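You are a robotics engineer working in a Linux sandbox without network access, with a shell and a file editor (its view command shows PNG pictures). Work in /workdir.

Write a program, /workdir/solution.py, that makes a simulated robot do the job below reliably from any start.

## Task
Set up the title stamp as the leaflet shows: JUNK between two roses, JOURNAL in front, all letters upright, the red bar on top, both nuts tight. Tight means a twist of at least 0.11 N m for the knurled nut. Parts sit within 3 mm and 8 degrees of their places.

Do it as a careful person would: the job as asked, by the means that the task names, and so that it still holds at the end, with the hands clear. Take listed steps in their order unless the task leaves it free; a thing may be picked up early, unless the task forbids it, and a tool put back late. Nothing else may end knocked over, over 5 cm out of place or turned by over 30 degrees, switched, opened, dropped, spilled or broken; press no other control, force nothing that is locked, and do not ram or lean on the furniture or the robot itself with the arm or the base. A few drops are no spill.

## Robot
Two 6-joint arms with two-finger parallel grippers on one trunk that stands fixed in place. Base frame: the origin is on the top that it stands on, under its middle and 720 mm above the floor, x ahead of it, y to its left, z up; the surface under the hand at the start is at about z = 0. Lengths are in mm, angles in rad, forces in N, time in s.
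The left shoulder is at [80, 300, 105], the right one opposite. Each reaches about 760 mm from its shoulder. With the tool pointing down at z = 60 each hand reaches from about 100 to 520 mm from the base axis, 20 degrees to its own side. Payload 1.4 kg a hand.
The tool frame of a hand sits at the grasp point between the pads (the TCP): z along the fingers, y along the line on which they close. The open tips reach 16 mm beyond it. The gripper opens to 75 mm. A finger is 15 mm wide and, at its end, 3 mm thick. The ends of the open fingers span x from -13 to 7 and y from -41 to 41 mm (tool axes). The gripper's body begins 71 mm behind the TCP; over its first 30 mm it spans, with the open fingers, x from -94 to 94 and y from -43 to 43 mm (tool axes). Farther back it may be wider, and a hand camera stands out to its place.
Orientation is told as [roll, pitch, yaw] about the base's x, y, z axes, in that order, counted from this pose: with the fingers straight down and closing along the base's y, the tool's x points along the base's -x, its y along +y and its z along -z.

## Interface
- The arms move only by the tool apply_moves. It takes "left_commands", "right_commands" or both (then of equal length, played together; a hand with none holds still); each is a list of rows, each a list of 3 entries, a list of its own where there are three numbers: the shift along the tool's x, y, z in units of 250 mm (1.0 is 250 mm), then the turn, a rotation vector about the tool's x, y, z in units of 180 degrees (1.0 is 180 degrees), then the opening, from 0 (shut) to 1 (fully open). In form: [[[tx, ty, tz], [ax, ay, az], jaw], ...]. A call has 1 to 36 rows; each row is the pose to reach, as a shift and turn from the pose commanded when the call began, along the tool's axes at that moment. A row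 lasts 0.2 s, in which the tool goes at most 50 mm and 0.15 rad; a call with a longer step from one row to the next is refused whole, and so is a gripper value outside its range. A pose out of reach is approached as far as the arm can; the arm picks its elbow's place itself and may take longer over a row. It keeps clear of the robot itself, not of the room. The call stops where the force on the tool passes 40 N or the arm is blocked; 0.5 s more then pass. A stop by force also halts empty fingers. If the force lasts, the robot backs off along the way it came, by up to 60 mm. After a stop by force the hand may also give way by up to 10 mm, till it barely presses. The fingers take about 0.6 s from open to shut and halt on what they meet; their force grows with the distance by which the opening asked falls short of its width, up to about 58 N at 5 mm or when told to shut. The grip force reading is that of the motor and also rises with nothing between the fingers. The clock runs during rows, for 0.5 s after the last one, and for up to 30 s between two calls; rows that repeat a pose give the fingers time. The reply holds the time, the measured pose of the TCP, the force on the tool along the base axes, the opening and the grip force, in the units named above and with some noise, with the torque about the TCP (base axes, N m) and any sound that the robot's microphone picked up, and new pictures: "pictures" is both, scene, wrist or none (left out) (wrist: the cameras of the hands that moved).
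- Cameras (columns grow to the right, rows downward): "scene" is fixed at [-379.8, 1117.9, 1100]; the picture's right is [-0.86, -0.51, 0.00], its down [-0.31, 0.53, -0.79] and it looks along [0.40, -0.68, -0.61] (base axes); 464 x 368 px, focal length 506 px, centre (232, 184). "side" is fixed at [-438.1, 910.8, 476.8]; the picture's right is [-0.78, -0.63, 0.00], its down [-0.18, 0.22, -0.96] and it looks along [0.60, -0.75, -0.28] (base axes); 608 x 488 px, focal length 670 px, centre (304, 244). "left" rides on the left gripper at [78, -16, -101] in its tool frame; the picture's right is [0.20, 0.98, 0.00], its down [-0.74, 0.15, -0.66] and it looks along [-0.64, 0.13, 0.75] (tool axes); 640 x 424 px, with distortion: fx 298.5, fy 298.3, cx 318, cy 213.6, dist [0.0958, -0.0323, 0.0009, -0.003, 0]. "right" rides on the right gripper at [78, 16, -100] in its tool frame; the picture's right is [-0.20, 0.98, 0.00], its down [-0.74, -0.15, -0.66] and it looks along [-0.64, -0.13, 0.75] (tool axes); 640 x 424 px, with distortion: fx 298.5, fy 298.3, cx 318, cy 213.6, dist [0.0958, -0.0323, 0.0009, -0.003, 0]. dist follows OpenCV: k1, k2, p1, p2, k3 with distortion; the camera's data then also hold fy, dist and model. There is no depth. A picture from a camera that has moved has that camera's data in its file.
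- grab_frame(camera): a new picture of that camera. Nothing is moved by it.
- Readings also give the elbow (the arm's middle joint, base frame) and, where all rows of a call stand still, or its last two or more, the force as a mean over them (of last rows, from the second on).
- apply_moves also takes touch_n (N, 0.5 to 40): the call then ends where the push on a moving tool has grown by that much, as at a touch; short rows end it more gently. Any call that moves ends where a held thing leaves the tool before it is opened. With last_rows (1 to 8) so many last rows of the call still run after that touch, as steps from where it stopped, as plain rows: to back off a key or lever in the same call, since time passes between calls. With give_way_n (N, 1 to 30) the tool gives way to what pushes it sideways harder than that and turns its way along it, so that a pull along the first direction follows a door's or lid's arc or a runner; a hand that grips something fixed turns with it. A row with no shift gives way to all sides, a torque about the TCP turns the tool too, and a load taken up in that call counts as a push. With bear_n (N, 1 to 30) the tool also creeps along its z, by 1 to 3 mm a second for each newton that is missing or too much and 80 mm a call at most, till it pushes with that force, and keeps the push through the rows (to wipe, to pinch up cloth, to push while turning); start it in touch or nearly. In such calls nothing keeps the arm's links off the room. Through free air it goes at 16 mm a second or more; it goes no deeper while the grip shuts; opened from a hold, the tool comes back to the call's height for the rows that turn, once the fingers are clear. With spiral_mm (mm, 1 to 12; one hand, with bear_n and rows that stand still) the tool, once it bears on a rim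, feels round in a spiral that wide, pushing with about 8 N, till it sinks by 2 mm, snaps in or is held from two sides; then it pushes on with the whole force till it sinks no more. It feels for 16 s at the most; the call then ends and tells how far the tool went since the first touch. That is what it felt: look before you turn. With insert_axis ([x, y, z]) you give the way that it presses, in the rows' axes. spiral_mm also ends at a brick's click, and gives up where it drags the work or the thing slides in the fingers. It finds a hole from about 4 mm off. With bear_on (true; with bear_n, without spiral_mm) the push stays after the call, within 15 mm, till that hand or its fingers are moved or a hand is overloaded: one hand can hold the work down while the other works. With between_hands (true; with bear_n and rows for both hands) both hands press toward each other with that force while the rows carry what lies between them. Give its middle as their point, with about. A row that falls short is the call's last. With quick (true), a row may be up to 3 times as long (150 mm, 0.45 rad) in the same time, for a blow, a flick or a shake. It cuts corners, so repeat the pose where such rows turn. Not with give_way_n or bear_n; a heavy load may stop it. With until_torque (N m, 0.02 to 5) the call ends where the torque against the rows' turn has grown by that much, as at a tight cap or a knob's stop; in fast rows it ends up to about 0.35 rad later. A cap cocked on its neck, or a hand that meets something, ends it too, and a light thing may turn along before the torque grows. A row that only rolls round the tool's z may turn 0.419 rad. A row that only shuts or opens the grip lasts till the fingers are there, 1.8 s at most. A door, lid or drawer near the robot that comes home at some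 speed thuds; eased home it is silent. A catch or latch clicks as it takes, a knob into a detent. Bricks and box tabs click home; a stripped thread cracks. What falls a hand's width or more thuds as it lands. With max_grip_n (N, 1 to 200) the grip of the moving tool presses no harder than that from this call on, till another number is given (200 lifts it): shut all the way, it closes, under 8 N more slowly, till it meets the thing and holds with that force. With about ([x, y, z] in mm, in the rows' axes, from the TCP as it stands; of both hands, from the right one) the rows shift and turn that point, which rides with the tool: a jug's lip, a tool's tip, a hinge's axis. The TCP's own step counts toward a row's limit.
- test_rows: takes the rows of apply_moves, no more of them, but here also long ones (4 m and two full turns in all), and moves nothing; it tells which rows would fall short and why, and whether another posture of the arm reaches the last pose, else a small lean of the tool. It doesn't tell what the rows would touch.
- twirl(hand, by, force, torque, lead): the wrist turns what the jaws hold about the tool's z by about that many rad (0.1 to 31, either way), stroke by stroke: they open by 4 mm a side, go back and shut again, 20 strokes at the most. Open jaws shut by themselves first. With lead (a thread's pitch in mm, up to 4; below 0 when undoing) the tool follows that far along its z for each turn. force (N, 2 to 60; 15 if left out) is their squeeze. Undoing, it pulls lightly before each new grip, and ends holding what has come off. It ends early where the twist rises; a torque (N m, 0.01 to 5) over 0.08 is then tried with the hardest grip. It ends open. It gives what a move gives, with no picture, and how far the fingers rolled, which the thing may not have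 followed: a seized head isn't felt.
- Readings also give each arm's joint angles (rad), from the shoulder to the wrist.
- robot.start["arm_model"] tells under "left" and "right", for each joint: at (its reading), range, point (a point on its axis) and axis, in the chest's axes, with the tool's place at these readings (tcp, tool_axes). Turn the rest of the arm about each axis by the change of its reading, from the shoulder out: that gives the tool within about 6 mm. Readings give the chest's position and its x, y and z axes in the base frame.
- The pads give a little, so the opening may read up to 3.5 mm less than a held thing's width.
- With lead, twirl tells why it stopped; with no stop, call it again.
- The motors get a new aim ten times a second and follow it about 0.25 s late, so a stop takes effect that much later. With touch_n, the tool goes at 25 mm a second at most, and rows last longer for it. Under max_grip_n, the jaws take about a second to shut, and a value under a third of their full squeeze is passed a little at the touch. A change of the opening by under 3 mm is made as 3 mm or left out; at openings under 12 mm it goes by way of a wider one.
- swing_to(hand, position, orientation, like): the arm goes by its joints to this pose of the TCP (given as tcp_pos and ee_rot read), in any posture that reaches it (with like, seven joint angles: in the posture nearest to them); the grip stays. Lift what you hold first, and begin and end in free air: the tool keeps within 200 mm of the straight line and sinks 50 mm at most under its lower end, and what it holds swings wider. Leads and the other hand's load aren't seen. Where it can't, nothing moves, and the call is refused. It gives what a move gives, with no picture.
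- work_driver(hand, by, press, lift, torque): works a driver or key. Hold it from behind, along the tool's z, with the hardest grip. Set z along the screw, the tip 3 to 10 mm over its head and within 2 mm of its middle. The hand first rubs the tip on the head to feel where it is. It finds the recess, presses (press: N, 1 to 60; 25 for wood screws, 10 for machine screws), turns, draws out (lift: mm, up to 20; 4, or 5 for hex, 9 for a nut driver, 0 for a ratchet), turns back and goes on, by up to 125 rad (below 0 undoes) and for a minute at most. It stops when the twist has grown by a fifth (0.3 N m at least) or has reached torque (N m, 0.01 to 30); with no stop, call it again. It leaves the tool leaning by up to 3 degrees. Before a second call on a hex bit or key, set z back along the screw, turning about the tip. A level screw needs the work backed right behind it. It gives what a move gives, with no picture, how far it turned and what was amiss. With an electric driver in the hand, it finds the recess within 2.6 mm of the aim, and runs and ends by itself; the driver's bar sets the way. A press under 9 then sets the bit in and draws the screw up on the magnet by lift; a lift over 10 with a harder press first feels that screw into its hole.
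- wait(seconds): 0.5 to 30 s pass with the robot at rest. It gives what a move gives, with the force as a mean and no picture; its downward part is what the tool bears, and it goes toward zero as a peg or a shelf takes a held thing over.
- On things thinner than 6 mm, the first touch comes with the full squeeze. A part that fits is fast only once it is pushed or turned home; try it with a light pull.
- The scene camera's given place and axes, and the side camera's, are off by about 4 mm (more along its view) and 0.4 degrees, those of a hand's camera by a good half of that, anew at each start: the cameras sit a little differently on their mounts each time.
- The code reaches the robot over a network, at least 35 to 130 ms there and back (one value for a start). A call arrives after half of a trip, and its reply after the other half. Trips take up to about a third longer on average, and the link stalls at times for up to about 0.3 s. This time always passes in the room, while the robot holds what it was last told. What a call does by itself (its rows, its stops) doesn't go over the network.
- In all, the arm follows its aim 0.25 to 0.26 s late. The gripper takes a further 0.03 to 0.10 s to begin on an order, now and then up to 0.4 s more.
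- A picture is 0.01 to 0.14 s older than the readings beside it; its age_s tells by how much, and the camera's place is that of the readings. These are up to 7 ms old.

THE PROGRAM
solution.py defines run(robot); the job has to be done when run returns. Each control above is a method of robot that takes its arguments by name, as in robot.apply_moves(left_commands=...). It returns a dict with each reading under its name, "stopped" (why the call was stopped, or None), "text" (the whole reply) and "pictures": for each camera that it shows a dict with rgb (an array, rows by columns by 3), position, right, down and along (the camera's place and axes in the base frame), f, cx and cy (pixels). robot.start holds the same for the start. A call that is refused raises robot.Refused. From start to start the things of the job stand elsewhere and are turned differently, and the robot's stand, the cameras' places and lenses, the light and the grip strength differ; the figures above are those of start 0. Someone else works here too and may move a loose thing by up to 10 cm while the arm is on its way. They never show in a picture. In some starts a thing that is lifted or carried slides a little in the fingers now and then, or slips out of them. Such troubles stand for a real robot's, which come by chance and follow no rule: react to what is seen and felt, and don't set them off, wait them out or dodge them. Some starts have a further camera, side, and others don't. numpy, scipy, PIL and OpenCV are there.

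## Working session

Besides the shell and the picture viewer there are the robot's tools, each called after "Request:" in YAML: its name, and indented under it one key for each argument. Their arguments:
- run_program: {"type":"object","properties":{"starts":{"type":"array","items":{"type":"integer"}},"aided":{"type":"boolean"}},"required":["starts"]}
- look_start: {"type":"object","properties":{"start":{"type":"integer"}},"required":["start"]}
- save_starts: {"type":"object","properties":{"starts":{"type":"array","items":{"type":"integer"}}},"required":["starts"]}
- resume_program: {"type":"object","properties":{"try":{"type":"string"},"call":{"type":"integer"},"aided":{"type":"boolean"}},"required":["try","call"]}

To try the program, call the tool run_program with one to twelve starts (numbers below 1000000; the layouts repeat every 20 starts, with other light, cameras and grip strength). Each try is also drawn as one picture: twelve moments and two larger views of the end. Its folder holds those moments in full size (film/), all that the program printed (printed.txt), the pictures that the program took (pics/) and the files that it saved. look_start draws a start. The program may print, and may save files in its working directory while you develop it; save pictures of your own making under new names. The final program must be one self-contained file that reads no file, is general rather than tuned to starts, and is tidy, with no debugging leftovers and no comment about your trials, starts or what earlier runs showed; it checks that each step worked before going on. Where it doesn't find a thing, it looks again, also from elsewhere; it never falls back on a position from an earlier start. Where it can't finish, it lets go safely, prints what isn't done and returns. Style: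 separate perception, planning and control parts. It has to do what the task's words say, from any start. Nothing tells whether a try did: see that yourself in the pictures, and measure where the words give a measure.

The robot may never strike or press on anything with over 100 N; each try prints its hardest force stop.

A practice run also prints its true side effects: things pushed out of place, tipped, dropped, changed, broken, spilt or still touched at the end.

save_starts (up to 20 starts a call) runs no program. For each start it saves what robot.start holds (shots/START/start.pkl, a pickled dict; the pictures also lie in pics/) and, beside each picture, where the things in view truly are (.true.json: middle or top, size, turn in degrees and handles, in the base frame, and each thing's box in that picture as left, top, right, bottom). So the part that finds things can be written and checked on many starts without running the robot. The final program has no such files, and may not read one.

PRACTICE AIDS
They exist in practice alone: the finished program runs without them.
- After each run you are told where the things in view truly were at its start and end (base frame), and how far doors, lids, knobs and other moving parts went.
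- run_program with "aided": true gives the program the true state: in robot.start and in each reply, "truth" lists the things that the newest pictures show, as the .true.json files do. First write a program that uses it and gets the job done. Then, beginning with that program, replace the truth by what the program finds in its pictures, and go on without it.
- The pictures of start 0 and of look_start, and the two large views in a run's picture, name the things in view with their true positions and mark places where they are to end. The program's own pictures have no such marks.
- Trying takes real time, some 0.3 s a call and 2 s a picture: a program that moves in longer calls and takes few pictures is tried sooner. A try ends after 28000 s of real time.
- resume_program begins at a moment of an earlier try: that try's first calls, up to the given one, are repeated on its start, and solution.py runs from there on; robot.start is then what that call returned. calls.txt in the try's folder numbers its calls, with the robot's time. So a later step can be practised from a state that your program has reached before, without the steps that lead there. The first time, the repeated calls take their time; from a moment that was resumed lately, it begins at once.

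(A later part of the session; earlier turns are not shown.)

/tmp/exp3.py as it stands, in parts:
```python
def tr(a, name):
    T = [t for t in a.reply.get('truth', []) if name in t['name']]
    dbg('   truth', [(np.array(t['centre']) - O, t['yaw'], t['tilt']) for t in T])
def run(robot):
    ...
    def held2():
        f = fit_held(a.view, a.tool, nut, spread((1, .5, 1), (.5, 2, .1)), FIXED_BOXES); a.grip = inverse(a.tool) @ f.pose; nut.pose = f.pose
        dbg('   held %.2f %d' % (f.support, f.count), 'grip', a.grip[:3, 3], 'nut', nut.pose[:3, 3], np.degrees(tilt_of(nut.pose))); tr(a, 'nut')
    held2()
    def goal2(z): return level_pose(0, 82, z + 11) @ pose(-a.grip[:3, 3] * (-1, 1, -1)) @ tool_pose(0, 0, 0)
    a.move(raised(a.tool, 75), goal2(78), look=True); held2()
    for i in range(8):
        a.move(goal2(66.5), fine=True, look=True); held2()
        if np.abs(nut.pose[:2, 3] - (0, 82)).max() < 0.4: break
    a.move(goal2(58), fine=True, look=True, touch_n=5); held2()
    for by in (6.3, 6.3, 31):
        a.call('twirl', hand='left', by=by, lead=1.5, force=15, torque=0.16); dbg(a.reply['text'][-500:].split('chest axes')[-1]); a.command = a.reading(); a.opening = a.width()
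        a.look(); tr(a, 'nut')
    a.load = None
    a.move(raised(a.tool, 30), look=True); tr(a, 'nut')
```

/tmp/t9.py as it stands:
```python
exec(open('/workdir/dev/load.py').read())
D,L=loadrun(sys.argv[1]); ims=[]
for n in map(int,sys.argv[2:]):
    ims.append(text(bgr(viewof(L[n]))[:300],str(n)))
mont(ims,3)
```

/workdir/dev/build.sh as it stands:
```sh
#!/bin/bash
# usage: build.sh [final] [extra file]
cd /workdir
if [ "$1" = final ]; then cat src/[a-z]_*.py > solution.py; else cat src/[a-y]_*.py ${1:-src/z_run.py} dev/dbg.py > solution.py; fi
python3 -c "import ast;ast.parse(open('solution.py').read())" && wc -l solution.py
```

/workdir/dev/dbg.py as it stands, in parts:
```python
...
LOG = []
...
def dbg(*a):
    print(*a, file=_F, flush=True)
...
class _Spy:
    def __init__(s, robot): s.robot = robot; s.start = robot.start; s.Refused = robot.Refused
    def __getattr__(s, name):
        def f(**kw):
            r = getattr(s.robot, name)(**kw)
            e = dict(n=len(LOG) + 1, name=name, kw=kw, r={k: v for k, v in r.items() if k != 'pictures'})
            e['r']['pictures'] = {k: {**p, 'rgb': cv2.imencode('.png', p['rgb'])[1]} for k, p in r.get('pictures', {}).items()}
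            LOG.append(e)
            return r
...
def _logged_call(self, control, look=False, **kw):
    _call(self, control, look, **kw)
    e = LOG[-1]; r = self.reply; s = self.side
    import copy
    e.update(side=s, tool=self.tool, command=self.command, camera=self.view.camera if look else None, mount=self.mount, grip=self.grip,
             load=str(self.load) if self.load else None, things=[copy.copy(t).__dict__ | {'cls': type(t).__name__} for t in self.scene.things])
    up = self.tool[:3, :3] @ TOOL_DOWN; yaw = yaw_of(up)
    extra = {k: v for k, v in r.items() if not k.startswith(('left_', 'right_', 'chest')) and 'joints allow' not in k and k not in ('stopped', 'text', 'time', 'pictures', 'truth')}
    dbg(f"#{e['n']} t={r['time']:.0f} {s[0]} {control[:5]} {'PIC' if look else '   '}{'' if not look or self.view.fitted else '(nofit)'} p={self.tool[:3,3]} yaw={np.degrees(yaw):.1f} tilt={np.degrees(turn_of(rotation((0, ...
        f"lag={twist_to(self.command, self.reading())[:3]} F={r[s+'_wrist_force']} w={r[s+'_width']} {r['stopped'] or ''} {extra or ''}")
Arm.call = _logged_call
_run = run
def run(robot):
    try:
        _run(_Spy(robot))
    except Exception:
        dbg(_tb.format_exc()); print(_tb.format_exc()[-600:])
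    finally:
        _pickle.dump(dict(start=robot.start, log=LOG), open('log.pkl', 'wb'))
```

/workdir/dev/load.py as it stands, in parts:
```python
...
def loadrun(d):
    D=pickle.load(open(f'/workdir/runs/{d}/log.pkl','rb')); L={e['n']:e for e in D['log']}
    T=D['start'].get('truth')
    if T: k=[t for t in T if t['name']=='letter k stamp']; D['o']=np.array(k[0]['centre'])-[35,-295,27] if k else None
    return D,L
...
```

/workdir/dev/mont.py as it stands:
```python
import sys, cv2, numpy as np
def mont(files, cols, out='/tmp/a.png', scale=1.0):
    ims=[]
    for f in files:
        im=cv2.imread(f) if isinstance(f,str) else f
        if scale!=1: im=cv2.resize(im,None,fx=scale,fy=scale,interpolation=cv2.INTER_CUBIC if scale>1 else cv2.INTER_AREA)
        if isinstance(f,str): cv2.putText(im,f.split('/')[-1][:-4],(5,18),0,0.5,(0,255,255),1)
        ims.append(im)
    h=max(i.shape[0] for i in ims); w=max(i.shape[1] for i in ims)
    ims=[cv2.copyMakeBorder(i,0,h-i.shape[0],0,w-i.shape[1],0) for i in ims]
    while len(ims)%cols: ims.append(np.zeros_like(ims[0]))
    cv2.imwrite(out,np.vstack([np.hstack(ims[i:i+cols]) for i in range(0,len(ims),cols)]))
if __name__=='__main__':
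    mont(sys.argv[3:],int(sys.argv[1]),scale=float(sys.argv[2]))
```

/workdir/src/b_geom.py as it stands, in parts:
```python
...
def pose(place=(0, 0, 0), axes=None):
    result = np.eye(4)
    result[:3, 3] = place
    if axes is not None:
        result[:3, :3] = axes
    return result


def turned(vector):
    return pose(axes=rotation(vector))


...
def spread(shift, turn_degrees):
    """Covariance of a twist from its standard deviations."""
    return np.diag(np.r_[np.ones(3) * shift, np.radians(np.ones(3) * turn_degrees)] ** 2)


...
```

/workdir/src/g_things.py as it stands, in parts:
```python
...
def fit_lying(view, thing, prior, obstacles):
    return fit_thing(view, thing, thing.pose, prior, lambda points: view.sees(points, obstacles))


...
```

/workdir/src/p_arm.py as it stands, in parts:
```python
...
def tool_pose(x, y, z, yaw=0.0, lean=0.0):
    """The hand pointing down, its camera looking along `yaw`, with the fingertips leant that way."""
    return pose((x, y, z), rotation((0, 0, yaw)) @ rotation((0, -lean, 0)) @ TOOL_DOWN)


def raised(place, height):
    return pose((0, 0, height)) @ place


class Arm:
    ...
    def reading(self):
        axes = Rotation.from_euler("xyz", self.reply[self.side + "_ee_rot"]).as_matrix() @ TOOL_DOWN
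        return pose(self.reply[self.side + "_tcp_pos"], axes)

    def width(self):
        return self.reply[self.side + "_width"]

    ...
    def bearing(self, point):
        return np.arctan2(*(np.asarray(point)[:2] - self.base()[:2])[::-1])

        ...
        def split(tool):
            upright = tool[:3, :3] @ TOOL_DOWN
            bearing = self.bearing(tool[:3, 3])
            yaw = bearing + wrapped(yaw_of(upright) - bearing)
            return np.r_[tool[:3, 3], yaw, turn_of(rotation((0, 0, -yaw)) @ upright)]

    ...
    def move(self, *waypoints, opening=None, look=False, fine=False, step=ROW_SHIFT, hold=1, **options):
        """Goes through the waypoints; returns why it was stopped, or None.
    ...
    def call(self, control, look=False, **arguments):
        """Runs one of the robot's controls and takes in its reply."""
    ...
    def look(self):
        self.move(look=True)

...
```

View /tmp/a.png

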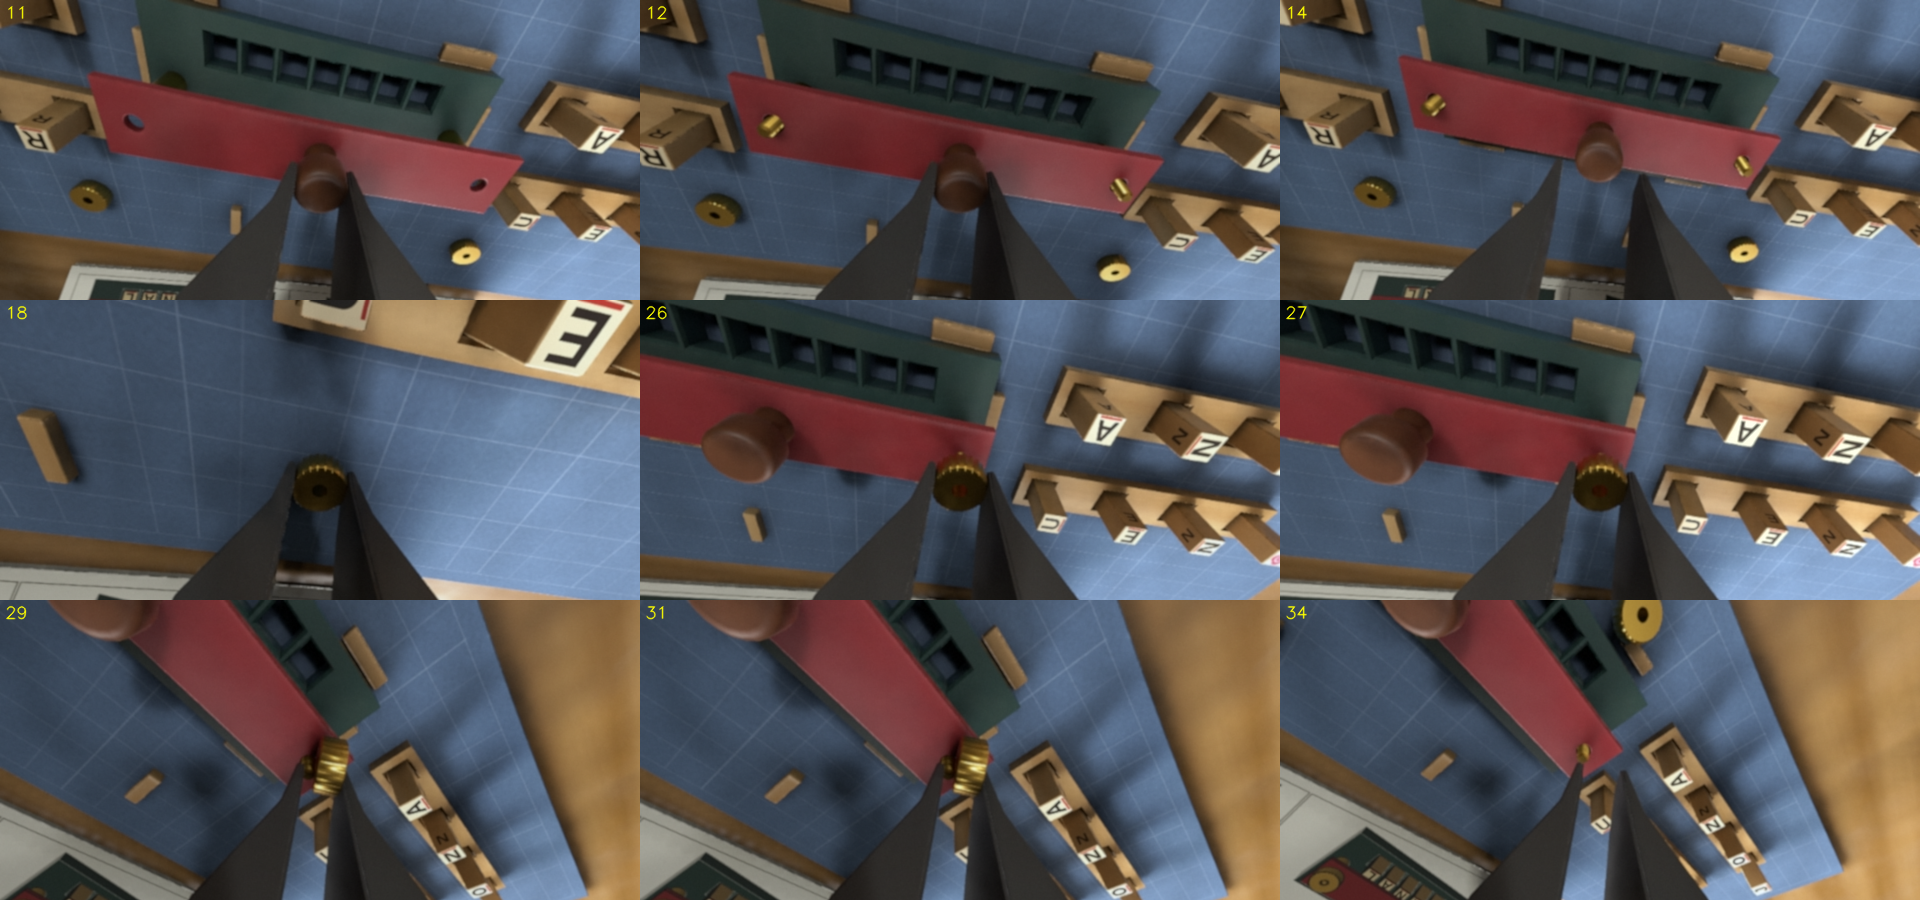

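```bash
cd /workdir && python3 - <<'E'
s=open('dev/dbg.py').read()
s=s.replace("""    def __init__(s, robot): s.robot = robot; s.start = robot.start; s.Refused = robot.Refused
""","""    def __init__(s, robot):
        s.robot = robot; s.start = robot.start; s.Refused = robot.Refused; s.old = []
        if 'REPLAY' in globals():
            D = _pickle.load(open(f'/workdir/runs/{REPLAY[0]}/log.pkl', 'rb')); s.start = D['start']; s.old = D['log'][:REPLAY[1]]
""")
s=s.replace("""            r = getattr(s.robot, name)(**kw)
""","""            if len(LOG) < len(s.old):
                r = dict(s.old[len(LOG)]['r']); r['pictures'] = {k: {**p, 'rgb': cv2.imdecode(p['rgb'], 1)} for k, p in r['pictures'].items()}
            else:
                r = getattr(s.robot, name)(**kw)
""")
s=s.replace("""    try:
        _run(_Spy(robot))""","""    robot = _Spy(robot)
    try:
        _run(robot)""")
s=s.replace("""F={r[s+'_wrist_force']} w""","""F={r[s+'_wrist_force']} Tz={r[s+'_torque'][2]} w""")
open('dev/dbg.py','w').write(s)
e=open('/tmp/exp3.py').read()
head=e[:e.index("    a.move(goal2(58)")]
open('/tmp/exp4head.py','w').write(head)
open('/tmp/exp4.py','w').write("REPLAY=('008_start0',26)\n"+head+'''
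    def say(): dbg(a.reply['text'].split('chest axes')[-1][60:], a.reply['text'][:0])
    def spin(angle, n, **kw):
        rows = [[[0,0,0],[0,0,angle*(i+1)/n/np.pi],0] for i in range(n)]
        a.call('apply_moves', True, left_commands=rows, **kw); a.command = a.reading(); say(); held2()
    spin(-1.0, 5)
    for i in range(3):
        a.move(pose(np.r_[(0,82)-nut.pose[:2,3]+(-0.7,0), 0]) @ a.tool, fine=True, look=True); held2()
    a.move(look=True, hold=10, bear_n=4); a.command = a.reading(); say(); held2()
    spin(1.0, 6, bear_n=4)
    spin(1.0, 6, bear_n=4)
    spin(1.0, 6, bear_n=4)
    a.move(raised(a.tool, 5), fine=True, look=True); held2()
''')
E
dev/build.sh /tmp/exp4.py; head -30 runs/008_start0/calls.txt | cut -c1-120
```

```text
1213 solution.py
1 2.0 s apply_moves
2 4.1 s apply_moves
3 6.0 s apply_moves
4 7.5 s apply_moves
5 8.9 s apply_moves
6 10.8 s apply_moves
7 11.8 s apply_moves
8 13.4 s apply_moves
9 15.7 s apply_moves
10 16.7 s apply_moves
11 17.8 s apply_moves
12 19.4 s apply_moves
13 20.5 s apply_moves
14 21.5 s apply_moves
15 23.9 s apply_moves
16 25.7 s apply_moves
17 26.8 s apply_moves
18 28.4 s apply_moves
19 30.6 s apply_moves
20 31.7 s apply_moves
21 32.7 s apply_moves
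22 33.8 s apply_moves
23 34.8 s apply_moves
24 35.8 s apply_moves
25 36.9 s apply_moves
26 37.9 s apply_moves
27 39.0 s apply_moves
28 80.2 s twirl
29 81.0 s apply_moves
30 90.3 s twirl
```

Request:
resume_program:
  try: "008_start0"
  call: 26
  aided: true

```text
start 0: the program ran to its end; ended at 55 s after 9 calls; force stops 0; side effects: ts nut0 is still touched; picture: runs/009_start0/film.png
truly, at the start (base frame, mm): rose stamp middle [310.0, 325.0, 27.0], turned -90.0 degrees; letter j stamp middle [250.0, 325.0, 27.0], turned -90.0 degrees; letter u stamp middle [250.0, -265.0, 27.0], turned 0.0 degrees; letter n stamp middle [250.0, 225.0, 27.0], turned 0.0 degrees; letter k stamp middle [310.0, -265.0, 27.0], turned -90.0 degrees; rose stamp middle [250.0, -165.0, 27.0], turned -180.0 degrees; letter j stamp middle [250.0, -215.0, 27.0], turned -90.0 degrees; letter o stamp middle [250.0, 275.0, 27.0], turned -90.0 degrees; letter u stamp middle [310.0, 175.0, 27.0], turned -180.0 degrees; letter r stamp middle [310.0, -115.0, 27.0], turned -90.0 degrees; letter n stamp middle [310.0, 275.0, 27.0], turned 0.0 degrees; letter a stamp middle [250.0, 175.0, 27.0], turned -90.0 degrees; letter l stamp middle [310.0, -165.0, 27.0], turned -90.0 degrees; pressure bar middle [385.0, 30.0, 31.0], turned -90.0 degrees; knurled nut middle [380.0, 186.0, 12.0], turned -90.0 degrees; knurled nut middle [380.0, -126.0, 12.0], turned -90.0 degrees
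truly, at the end (base frame, mm): rose stamp middle [310.0, 325.0, 27.0], turned -90.0 degrees; letter j stamp middle [250.0, 325.0, 27.0], turned -90.0 degrees; letter u stamp middle [250.0, -265.0, 27.0], turned 0.0 degrees; letter n stamp middle [250.0, 225.0, 27.0], turned 0.0 degrees; letter k stamp middle [310.0, -265.0, 27.0], turned -90.0 degrees; rose stamp middle [250.0, -165.0, 27.0], turned -180.0 degrees; letter j stamp middle [250.0, -215.0, 27.0], turned -90.0 degrees; letter o stamp middle [250.0, 275.0, 27.0], turned -90.0 degrees; letter u stamp middle [310.0, 175.0, 27.0], turned -180.0 degrees; letter r stamp middle [310.0, -115.0, 27.0], turned -90.0 degrees; letter n stamp middle [310.0, 275.0, 27.0], turned 0.0 degrees; letter a stamp middle [250.0, 175.0, 27.0], turned -90.0 degrees; letter l stamp middle [310.0, -165.0, 27.0], turned -90.0 degrees; pressure bar middle [274.0, 30.0, 66.0], turned -90.0 degrees; knurled nut middle [274.0, 112.0, 67.0], turned 153.0 degrees; knurled nut middle [380.0, -126.0, 12.0], turned -90.0 degrees
```

```bash
cd /workdir && sed -n '/^#26/,$p' runs/009_start0/dbg.txt | cut -c1-330 | sed 's/, (array(\[ 105., -156.*//'; python3 /tmp/t9.py 009_start0 30 31 32 33 34 35
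```

```text
#26 t=38 l apply PIC p=[ 1.24 81.86 83.28] yaw=-0.2 tilt=[0.   0.01] lag=[ 0.62 -0.69  0.24] F=[-1.9, 2.2, -1.9] Tz=-0.01 w=23.0  
   held 0.63 33 grip [ 1.63 -0.06  5.3 ] nut [-0.39 81.81 77.98] 2.1781376286664282
   truth [(array([ 1., 82., 71.]), -91.0, 1)
#27 t=43 l apply PIC p=[-0.73 81.64 83.48] yaw=56.1 tilt=[ 0.47 -0.06] lag=[ 0.32 -0.29 -0.56] F=[0.6, -0.1, 0.0] Tz=-0.02 w=23.0  
 
   held 0.75 39 grip [ 2.08 -0.32  4.75] nut [-1.65 79.76 78.73] 1.1382539223738266
   truth [(array([-1., 82., 71.]), -34.0, 1)
#28 t=44 l apply PIC p=[ 0.9  83.29 83.56] yaw=56.7 tilt=[ 0.47 -0.06] lag=[ 0.77 -0.4  -0.1 ] F=[0.1, -1.4, -0.3] Tz=0.01 w=23.0  
   held 0.76 39 grip [ 2.11 -0.4   4.7 ] nut [ 0.04 81.33 78.86] 0.881059635164994
   truth [(array([ 1., 83., 71.]), -34.0, 1)
#29 t=45 l apply PIC p=[ 0.84 83.64 83.68] yaw=56.8 tilt=[ 0.51 -0.05] lag=[ 1.42 -0.77  0.1 ] F=[1.1, -1.3, 0.2] Tz=-0.02 w=23.0  
   held 0.80 40 grip [ 2.31 -0.49  4.38] nut [-0.04 81.46 79.29] 0.7115684920461542
   truth [(array([ 1., 84., 71.]), -34.0, 1)
#30 t=46 l apply PIC p=[ 0.98 83.87 83.92] yaw=56.8 tilt=[ 0.46 -0.04] lag=[ 2.08 -1.11  0.21] F=[0.7, -1.0, -0.1] Tz=0.01 w=23.0  
   held 0.76 38 grip [ 2.45 -0.54  4.18] nut [ 0.06 81.55 79.73] 0.7202092037422292
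   truth [(array([ 1., 84., 72.]), -34.0, 1)
#31 t=48 l apply PIC p=[-0.63 85.04 82.17] yaw=57.0 tilt=[0.34 0.2 ] lag=[ 0.38 -0.11 -2.09] F=[0.0, 1.4, 4.9] Tz=0.03 w=23.0  
 
   held 0.78 38 grip [ 2.81 -0.64  3.67] nut [-1.65 82.34 78.5 ] 1.3570073805949845
   truth [(array([-1., 85., 70.]), -33.0, 0)
#32 t=50 l apply PIC p=[ 1.45 83.11 81.87] yaw=0.6 tilt=[-0.96 -0.01] lag=[ 0.7 -2.   0.8] F=[0.2, 1.6, 7.1] Tz=0.08 w=23.0  
 
   held 0.66 33 grip [ 3.06 -0.77  2.99] nut [-1.6  82.26 78.89] 1.954869668817344
   truth [(array([ 1., 83., 70.]), -90.0, 1)
#33 t=52 l apply PIC p=[-0.05 82.55 77.07] yaw=-56.9 tilt=[-0.64  0.06] lag=[-0.7  1.2 -3.9] F=[1.1, -1.6, 1.7] Tz=0.02 w=23.0  
 
   held 0.64 32 grip [ 2.84 -0.73  3.27] nut [-2.24 84.52 73.82] 1.6165976676422966
   truth [(array([ 0., 82., 65.]), -149.0, 0)
#34 t=54 l apply PIC p=[ 0.07 82.55 76.95] yaw=-114.5 tilt=[-0.05 -0.24] lag=[ 1.4  0.1 -0.9] F=[0.0, -1.9, 3.7] Tz=0.05 w=23.0  
 
   held 0.68 34 grip [ 0.44 -0.41  4.9 ] nut [-0.13 83.1  72.04] 5.061772200439574
   truth [(array([ 0., 82., 65.]), 153.0, 0)
#35 t=55 l apply PIC p=[-0.37 82.17 78.75] yaw=-114.6 tilt=[-0.19 -0.42] lag=[-0.94 -0.3  -2.59] F=[-1.1, 3.2, -6.1] Tz=0.02 w=23.0  
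   held 0.78 39 grip [-0.4  -0.25  6.06] nut [-0.8  81.88 72.7 ] 4.915288601015506
   truth [(array([-1., 82., 67.]), 153.0, 1)
```

```bash
cd /workdir && python3 - <<'E'
e=open('/tmp/exp4.py').read()
e=e.replace("REPLAY=('008_start0',26)","REPLAY=('009_start0',34)").replace("    a.move(raised(a.tool, 5), fine=True, look=True); held2()\n","")
e+='''
    for by in (6.3, 6.3, 6.3, 12, 12):
        a.call('twirl', hand='left', by=by, lead=1.5, force=15, torque=0.16); say(); a.command = a.reading(); a.opening = a.width()
        st = a.reply['stopped']; a.look(); tr(a, 'nut'); tr(a, 'bar')
    a.load = None
    a.move(raised(a.tool, 30), look=True); tr(a, 'nut')
'''
open('/tmp/exp5.py','w').write(e)
E
dev/build.sh /tmp/exp5.py
```

```text
1218 solution.py
```

Request:
resume_program:
  try: "009_start0"
  call: 34
  aided: true

```text
start 0: the program ran to its end; ended at 358 s after 11 calls; force stops 0; side effects: none; picture: runs/010_start0/film.png
truly, at the start (base frame, mm): rose stamp middle [310.0, 325.0, 27.0], turned -90.0 degrees; letter j stamp middle [250.0, 325.0, 27.0], turned -90.0 degrees; letter u stamp middle [250.0, -265.0, 27.0], turned 0.0 degrees; letter n stamp middle [250.0, 225.0, 27.0], turned 0.0 degrees; letter k stamp middle [310.0, -265.0, 27.0], turned -90.0 degrees; rose stamp middle [250.0, -165.0, 27.0], turned -180.0 degrees; letter j stamp middle [250.0, -215.0, 27.0], turned -90.0 degrees; letter o stamp middle [250.0, 275.0, 27.0], turned -90.0 degrees; letter u stamp middle [310.0, 175.0, 27.0], turned -180.0 degrees; letter r stamp middle [310.0, -115.0, 27.0], turned -90.0 degrees; letter n stamp middle [310.0, 275.0, 27.0], turned 0.0 degrees; letter a stamp middle [250.0, 175.0, 27.0], turned -90.0 degrees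; letter l stamp middle [310.0, -165.0, 27.0], turned -90.0 degrees; pressure bar middle [385.0, 30.0, 31.0], turned -90.0 degrees; knurled nut middle [380.0, 186.0, 12.0], turned -90.0 degrees; knurled nut middle [380.0, -126.0, 12.0], turned -90.0 degrees
truly, at the end (base frame, mm): rose stamp middle [310.0, 325.0, 27.0], turned -90.0 degrees; letter j stamp middle [250.0, 325.0, 27.0], turned -90.0 degrees; letter u stamp middle [250.0, -265.0, 27.0], turned 0.0 degrees; letter n stamp middle [250.0, 225.0, 27.0], turned 0.0 degrees; letter k stamp middle [310.0, -265.0, 27.0], turned -90.0 degrees; rose stamp middle [250.0, -165.0, 27.0], turned 180.0 degrees; letter j stamp middle [250.0, -215.0, 27.0], turned -90.0 degrees; letter o stamp middle [250.0, 275.0, 27.0], turned -90.0 degrees; letter u stamp middle [310.0, 175.0, 27.0], turned 180.0 degrees; letter r stamp middle [310.0, -115.0, 27.0], turned -90.0 degrees; letter n stamp middle [310.0, 275.0, 27.0], turned 0.0 degrees; letter a stamp middle [250.0, 175.0, 27.0], turned -90.0 degrees; letter l stamp middle [310.0, -165.0, 27.0], turned -90.0 degrees; pressure bar middle [276.0, 30.0, 65.0], turned -90.0 degrees; knurled nut middle [275.0, 113.0, 59.0], turned -26.0 degrees; knurled nut middle [380.0, -126.0, 12.0], turned -90.0 degrees
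```

```bash
cd /workdir; sed -n '/^#34/,$p' runs/010_start0/dbg.txt | cut -c1-330 | sed 's/, (array(\[ 105., -156.*//'
```

```text
#34 t=54 l apply PIC p=[ 0.07 82.55 76.95] yaw=-114.5 tilt=[-0.05 -0.24] lag=[ 1.4  0.1 -0.9] F=[0.0, -1.9, 3.7] Tz=0.05 w=23.0  
 
   held 0.68 34 grip [ 0.44 -0.41  4.9 ] nut [-0.13 83.1  72.04] 5.061772200439574
   truth [(array([ 0., 82., 65.]), 153.0, 0)
#35 t=111 l twirl     p=[-0.23 80.5  73.43] yaw=-114.4 tilt=[-0.53  0.43] lag=[-1.4 -2.5 -3.2] F=[1.7, -1.1, 0.7] Tz=0.04 w=74.4  {'fingers rolled': 6.301, 'strokes': 3}
s rolled: 6.301
strokes: 3 
#36 t=112 l apply PIC p=[-1.15 79.91 73.32] yaw=-114.5 tilt=[-0.62  0.52] lag=[0. 0. 0.] F=[1.1, -0.7, 0.5] Tz=0.0 w=74.4  
   truth [(array([ 0., 82., 64.]), 154.0, 0)
   truth [(array([-1.,  0., 65.]), -90.0, 0)]
#37 t=149 l twirl     p=[ 0.37 80.95 70.5 ] yaw=-113.6 tilt=[-0.95  0.63] lag=[ 0.6  0.3 -2.7] F=[1.8, -1.7, -0.4] Tz=0.0 w=56.3  {'fingers rolled': 6.301, 'strokes': 3}
s rolled: 6.301
strokes: 3 
#38 t=150 l apply PIC p=[-0.47 80.39 70.78] yaw=-113.4 tilt=[-0.92  0.66] lag=[-0.1  0.   0. ] F=[2.2, -2.0, 0.2] Tz=0.07 w=56.3  
   truth [(array([ 0., 82., 63.]), 157.0, 0)
   truth [(array([ 0.,  0., 65.]), -90.0, 0)]
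#39 t=209 l twirl     p=[ 1.31 85.25 70.14] yaw=-113.2 tilt=[-1.05  0.93] lag=[ 0.8  4.  -0.5] F=[0.4, -1.1, -0.2] Tz=0.01 w=75.0  {'fingers rolled': 6.301, 'strokes': 4}
s rolled: 6.301
strokes: 4 
#40 t=210 l apply PIC p=[ 0.52 84.36 70.32] yaw=-113.2 tilt=[-0.96  0.93] lag=[0. 0. 0.] F=[1.7, -0.7, 0.4] Tz=0.04 w=75.0  
   truth [(array([ 0., 82., 62.]), 162.0, 0)
   truth [(array([ 0., -1., 65.]), -91.0, 0)]
#41 t=278 l twirl     p=[-0.26 82.46 71.18] yaw=-141.7 tilt=[-0.29 -0.09] lag=[-1.6 -2.4  0.3] F=[0.9, -2.2, -0.3] Tz=0.05 w=74.8  {'fingers rolled': 6.807, 'strokes': 3}
s rolled: 6.807
strokes: 3 
#42 t=279 l apply PIC p=[-2.76 80.88 71.15] yaw=-142.1 tilt=[-0.11  0.09] lag=[0.  0.  0.1] F=[-0.4, -0.9, 0.0] Tz=0.03 w=74.8  
   truth [(array([-1., 83., 61.]), 140.0, 0)
   truth [(array([-1.,  1., 65.]), -90.0, 0)]
#43 t=356 l twirl     p=[-2.01 79.39 70.78] yaw=-139.5 tilt=[-0.42  0.37] lag=[-0.7 -2.1 -0.1] F=[-1.5, 0.6, -1.0] Tz=0.0 w=75.0  {'fingers rolled': 9.425, 'strokes': 6}
s rolled: 9.425
strokes: 6 
#44 t=357 l apply PIC p=[-2.35 79.9  70.86] yaw=-139.2 tilt=[-0.38  0.43] lag=[0.  0.  0.1] F=[-0.1, 1.2, 0.3] Tz=0.05 w=75.0  
   truth [(array([ 0., 83., 59.]), -26.0, 0)
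   truth [(array([ 1.,  0., 65.]), -90.0, 0)]
#45 t=358 l apply PIC p=[ -2.92  80.6  100.33] yaw=-139.3 tilt=[-0.44  0.41] lag=[ 1.23  2.1  -0.25] F=[1.8, -2.0, 1.5] Tz=-0.01 w=75.0  
   truth [(array([ 0., 83., 59.]), -26.0, 0)
```

```bash
cd /workdir && python3 - <<'E'
exec(open('/workdir/dev/load.py').read())
D,L=loadrun('010_start0')
print(L[43]['r']['text']); print(L[41]['r']['text'][:200]); print(L[44]['r']['truth'][-3:])
print(L[44]['r']['text'][-600:])
E
cat runs/010_start0/printed.txt; ls -la --time-style=full-iso runs | head -40; python3 /tmp/t9.py 010_start0 36 38 40 42 44 45
```

```text
time: 356.0
left_tcp_pos: [275.0, 114.5, 70.2]
left_ee_rot: [-0.03, 0.007, -2.43]
left_wrist_force: [-1.5, 0.6, -1.0]
left_mean force: [-0.46, 1.19, -0.3]
left_torque: [-0.01, 0.0, 0.0]
left_width: 75.0
left_grasp_force: 0.0
left_joint angles: [0.871, 0.087, 0.0, 1.957, 1.129, 1.578, -1.559]
left_elbow: [88.2, 267.1, 368.1]
right_tcp_pos: [397.9, -297.7, 131.5]
right_ee_rot: [0.006, 0.0, -0.005]
right_wrist_force: [1.1, -0.7, -0.5]
right_mean force: [-0.08, 0.22, -0.02]
right_torque: [-0.03, -0.02, 0.02]
right_width: 75.0
right_grasp_force: 0.1
right_joint angles: [0.003, 0.435, 0.0, 1.269, 1.44, 1.566, 0.009]
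right_elbow: [190.9, -300.0, 343.9]
chest position: [-0.1, -0.1, 105.0]
chest axes: [[1.0, 0.0, 0.0], [0.0, 1.0, 0.0], [0.0, 0.0, 1.0]]
fingers rolled: 9.425
strokes: 6
time: 278.2
left_tcp_pos: [275.7, 116.6, 70.3]
left_ee_rot: [-0.026, -0.002, -2.475]
left_wrist_force: [0.9, -2.2, -0.3]
left_mean force: [0.69, -0.75, -0.45]
left_torque: [-0.01, -0.01, 0.05]
left_wi
[{'name': 'pressure bar', 'centre': [276.0, 30.0, 65.0], 'size': [190.0, 34.0, 34.0], 'yaw': -90.0, 'tilt': 0, 'foot_top_z': [48.0, 82.0]}, {'name': 'knurled nut', 'centre': [275.0, 113.0, 59.0], 'size': [24.0, 24.0, 11.0], 'yaw': -26.0, 'tilt': 0, 'foot_top_z': [54.0, 65.0]}, {'name': 'knurled nut', 'centre': [380.0, -126.0, 12.0], 'size': [24.0, 24.0, 11.0], 'yaw': -90.0, 'tilt': 0, 'foot_top_z': [6.0, 17.0]}]
p_force: 0.2
left_joint angles: [0.871, 0.087, 0.0, 1.957, 1.129, 1.578, -1.559]
left_elbow: [88.2, 267.1, 368.1]
right_tcp_pos: [397.9, -297.7, 131.5]
right_ee_rot: [0.006, 0.0, -0.005]
right_wrist_force: [0.1, -0.4, -0.1]
right_mean force: [-0.19, 0.07, 0.09]
right_torque: [0.0, 0.0, -0.03]
right_width: 75.0
right_grasp_force: 0.0
right_joint angles: [0.003, 0.435, 0.0, 1.269, 1.44, 1.566, 0.009]
right_elbow: [190.9, -300.0, 343.9]
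left joints allow a turn about the tool's z of: [0.349, -3.84]
chest position: [-0.1, -0.1, 105.0]
chest axes: [[1.0, 0.0, 0.0], [0.0, 1.0, 0.0], [0.0, 0.0, 1.0]]
total 92
drwxr-xr-x 23 agent agent 4096 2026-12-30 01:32:49.095465693 +0000 .
drwxr-xr-x  8 agent agent 4096 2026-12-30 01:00:08.235394025 +0000 ..
drwxr-xr-x  3 agent agent 4096 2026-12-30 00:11:28.531287312 +0000 002_start1
drwxr-xr-x  4 agent agent 4096 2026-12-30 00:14:18.143293512 +0000 003_start1
drwxr-xr-x  4 agent agent 4096 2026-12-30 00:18:20.123302356 +0000 004_start1
drwxr-xr-x  4 agent agent 4096 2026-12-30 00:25:34.179318220 +0000 005_start0
drwxr-xr-x  4 agent agent 4096 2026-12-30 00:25:50.343318811 +0000 005_start12
drwxr-xr-x  4 agent agent 4096 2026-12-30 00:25:20.435317718 +0000 005_start13
drwxr-xr-x  4 agent agent 4096 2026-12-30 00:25:20.923317736 +0000 005_start14
drwxr-xr-x  4 agent agent 4096 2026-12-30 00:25:18.927317663 +0000 005_start16
drwxr-xr-x  4 agent agent 4096 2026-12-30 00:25:18.175317635 +0000 005_start18
drwxr-xr-x  4 agent agent 4096 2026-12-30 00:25:49.087318765 +0000 005_start2
drwxr-xr-x  4 agent agent 4096 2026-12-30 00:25:49.915318795 +0000 005_start3
drwxr-xr-x  4 agent agent 4096 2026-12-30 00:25:50.123318803 +0000 005_start5
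drwxr-xr-x  4 agent agent 4096 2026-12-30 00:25:33.903318210 +0000 005_start6
drwxr-xr-x  4 agent agent 4096 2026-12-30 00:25:30.971318103 +0000 005_start8
drwxr-xr-x  4 agent agent 4096 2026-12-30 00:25:34.923318247 +0000 005_start9
drwxr-xr-x  4 agent agent 4096 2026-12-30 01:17:40.747432494 +0000 006_start0
drwxr-xr-x  4 agent agent 4096 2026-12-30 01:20:45.675439253 +0000 007_start0
drwxr-xr-x  4 agent agent 4096 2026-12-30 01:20:51.671439472 +0000 007_start22
drwxr-xr-x  4 agent agent 4096 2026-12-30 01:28:43.471456716 +0000 008_start0
drwxr-xr-x  4 agent agent 4096 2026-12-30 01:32:19.303464604 +0000 009_start0
drwxr-xr-x  4 agent agent 4096 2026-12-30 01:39:55.207481267 +0000 010_start0
```

```bash
cd /workdir && python3 - <<'E'
e=open('/tmp/exp4.py').read()
e=e.replace("REPLAY=('008_start0',26)","REPLAY=('009_start0',34)").replace("    a.move(raised(a.tool, 5), fine=True, look=True); held2()\n","")
e+='''
    import time
    def ntruth():
        t = [t for t in a.reply.get('truth', []) if 'nut' in t['name'] and t['centre'][2] > 40]
        b = [t for t in a.reply.get('truth', []) if 'bar' in t['name']]
        dbg('    nut', [(np.array(x['centre']) - O, x['yaw'], x['foot_top_z']) for x in t], 'bar', [(np.array(x['centre']) - O, x['yaw']) for x in b], 'wall %.0f' % (time.time() - T0), a.reply['left_torque'], a.reply['left_grasp_force'])
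    T0 = time.time()
    def roll(angle, rate, opening, look=False, **kw):
        n = int(abs(angle) / rate) + 1
        rows = [[[0,0,0],[0,0,angle*(i+1)/n/np.pi],opening/75] for i in range(n)]
        a.call('apply_moves', look, left_commands=rows, **kw)
        a.command = a.reading() if a.reply['stopped'] else a.command @ turned((0, 0, angle))
        return a.reply['stopped']
    a.load = None; top = 70.5
    b = a.bearing((0, 82))
    for k in range(16):
        a.move(opening=34); roll(-3.1, 0.41, 34)
        a.look()
        nut.pose = pose((0, 82, top)); f = fit_lying(a.view, nut, spread((.7, .7, .7), .1), []); dbg('   seen', f.support, f.count, f.pose[:3, 3]); ntruth()
        a.move(tool_pose(0, 82, top + 7.5, b + 1.55), fine=True)
        a.move(opening=0, max_grip_n=15)
        if roll(3.1, 0.41, 0, until_torque=0.12): break
        top -= 3.1 / 6.283
    a.look(); ntruth()
    a.move(opening=34); roll(-1.5, 0.41, 34); a.look(); ntruth()
    a.move(tool_pose(0, 82, 64 + 7.5, b + 1.55), fine=True)
    a.move(opening=0, max_grip_n=15, look=True); ntruth()
    for k in range(10):
        roll(0.06, 0.04, 0, look=True); ntruth()
    a.move(opening=34, look=True); ntruth()
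'''
open('/tmp/exp6.py','w').write(e)
E
dev/build.sh /tmp/exp6.py
```

```text
1242 solution.py
```

Request:
resume_program:
  try: "009_start0"
  call: 34
  aided: true

```text
start 0: the program ran to its end; ended at 185 s after 89 calls; force stops 0; side effects: none; picture: runs/011_start0/film.png
truly, at the start (base frame, mm): rose stamp middle [310.0, 325.0, 27.0], turned -90.0 degrees; letter j stamp middle [250.0, 325.0, 27.0], turned -90.0 degrees; letter u stamp middle [250.0, -265.0, 27.0], turned 0.0 degrees; letter n stamp middle [250.0, 225.0, 27.0], turned 0.0 degrees; letter k stamp middle [310.0, -265.0, 27.0], turned -90.0 degrees; rose stamp middle [250.0, -165.0, 27.0], turned -180.0 degrees; letter j stamp middle [250.0, -215.0, 27.0], turned -90.0 degrees; letter o stamp middle [250.0, 275.0, 27.0], turned -90.0 degrees; letter u stamp middle [310.0, 175.0, 27.0], turned -180.0 degrees; letter r stamp middle [310.0, -115.0, 27.0], turned -90.0 degrees; letter n stamp middle [310.0, 275.0, 27.0], turned 0.0 degrees; letter a stamp middle [250.0, 175.0, 27.0], turned -90.0 degrees; letter l stamp middle [310.0, -165.0, 27.0], turned -90.0 degrees; pressure bar middle [385.0, 30.0, 31.0], turned -90.0 degrees; knurled nut middle [380.0, 186.0, 12.0], turned -90.0 degrees; knurled nut middle [380.0, -126.0, 12.0], turned -90.0 degrees
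truly, at the end (base frame, mm): rose stamp middle [310.0, 325.0, 27.0], turned -90.0 degrees; letter j stamp middle [250.0, 325.0, 27.0], turned -90.0 degrees; letter u stamp middle [250.0, -265.0, 27.0], turned 0.0 degrees; letter n stamp middle [250.0, 225.0, 27.0], turned 0.0 degrees; letter k stamp middle [310.0, -265.0, 27.0], turned -90.0 degrees; rose stamp middle [250.0, -165.0, 27.0], turned 180.0 degrees; letter j stamp middle [250.0, -215.0, 27.0], turned -90.0 degrees; letter o stamp middle [250.0, 275.0, 27.0], turned -90.0 degrees; letter u stamp middle [310.0, 175.0, 27.0], turned 180.0 degrees; letter r stamp middle [310.0, -115.0, 27.0], turned -90.0 degrees; letter n stamp middle [310.0, 275.0, 27.0], turned 0.0 degrees; letter a stamp middle [250.0, 175.0, 27.0], turned -90.0 degrees; letter l stamp middle [310.0, -165.0, 27.0], turned -90.0 degrees; pressure bar middle [274.0, 30.0, 65.0], turned -90.0 degrees; knurled nut middle [275.0, 112.0, 59.0], turned -146.0 degrees; knurled nut middle [380.0, -126.0, 12.0], turned -90.0 degrees
```

```bash
cd /workdir; sed -n '/^#34/,$p' runs/011_start0/dbg.txt | cut -c1-230 | sed 's/, (array(\[ 105., -156.*//; s/array//g; s/ l apply//' | awk 'NR<32 || NR>100'
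```

```text
#34 t=54 PIC p=[ 0.07 82.55 76.95] yaw=-114.5 tilt=[-0.05 -0.24] lag=[ 1.4  0.1 -0.9] F=[0.0, -1.9, 3.7] Tz=0.05 w=23.0  
 
   held 0.68 34 grip [ 0.44 -0.41  4.9 ] nut [-0.13 83.1  72.04] 5.061772200439574
   truth [(([ 0., 82., 65.]), 153.0, 0)
#35 t=59     p=[-0.07 84.17 75.49] yaw=-114.6 tilt=[-0.58 -0.3 ] lag=[-1.3  1.1 -1.2] F=[1.9, -1.4, 0.7] Tz=0.06 w=34.0  
#36 t=61     p=[-0.86 84.46 76.39] yaw=62.1 tilt=[ 0.6  -0.24] lag=[-2.2  0.5 -1. ] F=[0.8, -1.1, -0.3] Tz=-0.03 w=34.0  
#37 t=62 PIC p=[-1.23 84.99 76.5 ] yaw=62.5 tilt=[ 0.62 -0.15] lag=[-2.2  0.5 -1.1] F=[1.4, -0.9, 0.7] Tz=-0.03 w=34.0  
   seen 0.6 33 [-0.54 80.57 71.41]
    nut [(([ 0., 82., 65.]), 153.0, [59.0, 70.0])] bar [(([ 0.,  0., 65.]), -90.0)] wall 10 [0.03, 0.03, -0.03] 0.0
#38 t=63     p=[ 1.82 82.27 77.91] yaw=47.7 tilt=[-0.02 -0.09] lag=[-1.2   1.43 -0.97] F=[-0.1, 0.0, -0.3] Tz=-0.02 w=34.0  
#39 t=65     p=[ 1.41 82.46 77.89] yaw=47.6 tilt=[ 0.09 -0.09] lag=[-1.6   1.63 -0.97] F=[-1.6, 1.4, 0.2] Tz=-0.01 w=22.3  
#40 t=67     p=[ 0.79 81.5  77.88] yaw=-129.0 tilt=[-0.66 -0.62] lag=[-2.    1.63 -0.67] F=[1.0, -1.9, 0.7] Tz=0.05 w=21.8  
#41 t=68     p=[ 0.97 81.4  77.52] yaw=-129.0 tilt=[-0.26 -0.51] lag=[-1.8   1.53 -1.07] F=[1.1, -1.5, 0.7] Tz=0.03 w=33.8  
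#42 t=70     p=[ 1.02 81.46 77.49] yaw=47.2 tilt=[-0.02 -0.1 ] lag=[-2.    0.63 -1.37] F=[2.2, -1.2, 0.6] Tz=-0.02 w=33.8  
#43 t=71 PIC p=[ 0.22 81.72 77.72] yaw=47.0 tilt=[0.01 0.08] lag=[-2.1   0.73 -1.37] F=[1.7, -1.1, 0.6] Tz=0.02 w=33.8  
   seen 0.6 33 [-0.84 81.02 70.89]
    nut [(([ 0., 82., 64.]), -18.0, [59.0, 70.0])] bar [(([ 0.,  0., 65.]), -90.0)] wall 21 [0.01, 0.04, 0.02] 0.1
#44 t=72     p=[ 0.77 80.9  78.26] yaw=47.5 tilt=[-0.14 -0.24] lag=[-1.69  0.35 -0.54] F=[2.2, -0.8, 0.2] Tz=-0.06 w=33.8  
#45 t=74     p=[ 0.59 81.3  78.07] yaw=47.5 tilt=[-0.03 -0.07] lag=[-1.89  0.75 -0.74] F=[-0.7, -0.7, 0.6] Tz=-0.02 w=21.8  
#46 t=76     p=[ 1.13 81.78 77.76] yaw=-128.9 tilt=[-0.15 -0.53] lag=[-1.19  2.15 -0.64] F=[1.2, -1.9, 1.1] Tz=0.05 w=21.9  
#47 t=77     p=[ 1.23 81.58 77.77] yaw=-128.9 tilt=[-0.26 -0.52] lag=[-1.09  1.95 -0.64] F=[-0.7, 1.7, 0.1] Tz=0.01 w=33.8  
#48 t=80     p=[ 0.48 81.22 77.65] yaw=47.3 tilt=[-0.14 -0.14] lag=[-1.99  0.65 -1.14] F=[2.9, -1.5, 1.3] Tz=-0.03 w=33.8  
#49 t=80 PIC p=[ 0.5  82.24 77.8 ] yaw=47.4 tilt=[-0.02 -0.03] lag=[-1.79  1.05 -1.24] F=[0.9, 0.0, -0.9] Tz=-0.04 w=33.8  
   seen 0.7272727272727273 40 [-0.73 81.02 70.43]
    nut [(([ 0., 82., 64.]), 164.0, [58.0, 69.0])] bar [(([ 0.,  0., 65.]), -90.0)] wall 32 [0.02, 0.03, -0.04] 0.1
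#50 t=81     p=[ 0.41 81.22 77.62] yaw=47.4 tilt=[ 0.   -0.03] lag=[-1.49  0.68 -0.46] F=[-1.6, 0.2, 0.4] Tz=-0.04 w=33.8  
#51 t=83     p=[ 0.01 81.41 77.69] yaw=47.6 tilt=[ 0.29 -0.02] lag=[-1.89  0.88 -0.36] F=[-1.4, -0.9, 0.7] Tz=0.01 w=22.0  
#52 t=85     p=[ 0.89 81.84 76.95] yaw=-129.0 tilt=[-0.17  0.01] lag=[-0.89  2.28 -0.76] F=[1.1, -1.4, 3.0] Tz=0.04 w=21.9  
#53 t=86     p=[ 0.73 81.77 76.17] yaw=-129.3 tilt=[-0.16 -0.39] lag=[-1.09  2.18 -1.56] F=[1.3, -1.8, 0.3] Tz=0.04 w=33.9  
#54 t=88     p=[ 0.51 80.18 76.1 ] yaw=47.4 tilt=[ 0.17 -0.14] lag=[-1.39 -0.32 -1.96] F=[3.0, -2.0, -0.3] Tz=-0.01 w=33.9  
#55 t=89 PIC p=[ 0.09 80.6  76.22] yaw=47.4 tilt=[ 0.15 -0.04] lag=[-1.49 -0.22 -1.96] F=[1.6, -2.2, 0.9] Tz=0.02 w=33.9  
#107 t=166 PIC p=[-1.   80.53 72.69] yaw=-126.9 tilt=[-0.02 -0.47] lag=[ 0.  -0.1  0. ] F=[0.1, 1.6, -0.2] Tz=0.0 w=22.2  
    nut [(([ 0., 82., 59.]), -145.0, [53.0, 64.0])] bar [(([ 0.,  0., 65.]), -90.0)] wall 133 [0.01, -0.06, 0.0] 9.7
#108 t=167     p=[ 0.03 81.27 72.53] yaw=-126.9 tilt=[-0.07 -0.61] lag=[0.1 0.  0. ] F=[-1.1, 0.0, 0.3] Tz=0.0 w=34.2  
#109 t=168     p=[-0.78 81.75 71.71] yaw=-41.7 tilt=[-0.32 -0.29] lag=[-0.7 -0.3  0. ] F=[-0.8, 0.7, -0.1] Tz=-0.02 w=34.2  
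#110 t=169 PIC p=[-0.99 80.42 71.97] yaw=-41.6 tilt=[-0.28 -0.36] lag=[-0.8 -0.4  0. ] F=[-0.1, 0.1, -0.5] Tz=0.0 w=34.2  
    nut [(([ 0., 82., 59.]), -145.0, [53.0, 64.0])] bar [(([ 0.,  0., 65.]), -90.0)] wall 136 [0.03, -0.01, 0.0] 0.0
#111 t=172     p=[ 1.15 82.59 71.3 ] yaw=47.5 tilt=[ 0.24 -0.14] lag=[-0.07 -0.33  0.13] F=[1.4, 0.0, -0.7] Tz=0.02 w=34.2  
#112 t=174 PIC p=[ 1.19 83.56 71.65] yaw=48.0 tilt=[-0.15  0.01] lag=[ 0.43 -0.73  0.13] F=[0.6, -0.1, 0.6] Tz=0.01 w=22.6  
    nut [(([ 0., 82., 59.]), -145.0, [53.0, 64.0])] bar [(([-1.,  0., 65.]), -90.0)] wall 140 [-0.03, -0.03, 0.01] 14.2
#113 t=175 PIC p=[ 1.41 83.74 71.66] yaw=46.2 tilt=[-0.07  0.02] lag=[ 0.23 -0.73  0.13] F=[-0.8, -0.5, -0.5] Tz=0.23 w=22.7  
    nut [(([ 0., 82., 59.]), -145.0, [53.0, 64.0])] bar [(([-1.,  0., 65.]), -90.0)] wall 142 [0.09, 0.04, 0.23] 15.1
#114 t=176 PIC p=[ 1.88 84.1  71.66] yaw=42.9 tilt=[0.04 0.06] lag=[ 0.63 -0.73  0.23] F=[-3.1, 0.1, 0.0] Tz=0.16 w=22.9  
    nut [(([ 0., 82., 59.]), -145.0, [53.0, 64.0])] bar [(([-1.,  0., 65.]), -90.0)] wall 145 [0.03, 0.06, 0.16] 16.5
#115 t=177 PIC p=[ 2.35 84.13 71.65] yaw=39.6 tilt=[0.12 0.07] lag=[ 0.73 -0.63  0.33] F=[-1.2, 1.4, 0.3] Tz=0.17 w=23.0  
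    nut [(([ 0., 82., 59.]), -145.0, [53.0, 64.0])] bar [(([-1.,  0., 65.]), -90.0)] wall 147 [0.02, 0.1, 0.17] 17.0
#116 t=178 PIC p=[ 2.57 84.15 71.57] yaw=35.9 tilt=[0.08 0.04] lag=[ 1.03 -0.73  0.23] F=[-1.4, 1.6, -0.4] Tz=0.15 w=23.1  
    nut [(([ 0., 82., 59.]), -145.0, [53.0, 64.0])] bar [(([-1.,  0., 65.]), -90.0)] wall 149 [0.02, 0.05, 0.15] 17.8
#117 t=179 PIC p=[ 2.49 83.86 71.55] yaw=32.4 tilt=[-0.01 -0.19] lag=[ 0.93 -0.73  0.33] F=[-1.8, 1.3, 0.5] Tz=0.15 w=23.1  
    nut [(([ 0., 82., 59.]), -146.0, [53.0, 64.0])] bar [(([-1.,  0., 65.]), -90.0)] wall 151 [0.08, -0.01, 0.15] 17.9
#118 t=180 PIC p=[ 2.86 83.91 71.47] yaw=28.8 tilt=[-0.21 -0.1 ] lag=[ 1.43 -0.43  0.33] F=[-2.1, 0.5, -0.7] Tz=0.11 w=23.0  
    nut [(([ 0., 82., 59.]), -146.0, [53.0, 64.0])] bar [(([-1.,  0., 65.]), -90.0)] wall 154 [0.1, 0.05, 0.11] 17.1
#119 t=181 PIC p=[ 2.91 83.65 71.46] yaw=25.3 tilt=[-0.13 -0.19] lag=[ 1.23 -0.83  0.33] F=[-1.5, 2.4, 0.4] Tz=0.09 w=22.8  
    nut [(([ 0., 82., 59.]), -146.0, [53.0, 64.0])] bar [(([-1.,  0., 65.]), -90.0)] wall 156 [-0.09, -0.03, 0.09] 16.3
#120 t=182 PIC p=[ 2.89 83.5  71.29] yaw=21.5 tilt=[-0.18 -0.45] lag=[ 1.03 -1.03  0.33] F=[-2.1, 1.7, -0.3] Tz=0.06 w=22.6  
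    nut [(([ 0., 82., 59.]), -146.0, [53.0, 64.0])] bar [(([-1.,  0., 65.]), -90.0)] wall 158 [-0.08, -0.04, 0.06] 14.6
#121 t=183 PIC p=[ 3.04 83.47 71.24] yaw=17.9 tilt=[-0.28 -0.24] lag=[ 1.43 -1.03  0.43] F=[-1.4, 1.9, 0.3] Tz=0.03 w=22.3  
    nut [(([ 0., 82., 59.]), -146.0, [53.0, 64.0])] bar [(([-1.,  0., 65.]), -90.0)] wall 161 [-0.01, -0.03, 0.03] 13.0
#122 t=184 PIC p=[ 3.56 83.39 71.2 ] yaw=14.7 tilt=[-0.58 -0.44] lag=[ 1.43 -1.13  0.63] F=[0.5, 0.9, 0.9] Tz=0.01 w=21.8  
    nut [(([ 0., 82., 59.]), -146.0, [53.0, 64.0])] bar [(([-1.,  0., 65.]), -90.0)] wall 163 [-0.06, 0.04, 0.01] 10.6
#123 t=185 PIC p=[ 2.47 83.39 71.39] yaw=13.9 tilt=[-0.45 -0.35] lag=[ 0.63 -1.23  0.53] F=[-1.2, 1.3, 0.0] Tz=0.02 w=33.8  
    nut [(([ 0., 82., 59.]), -146.0, [53.0, 64.0])] bar [(([-1.,  0., 65.]), -90.0)] wall 164 [-0.03, -0.02, 0.02] 0.0
```

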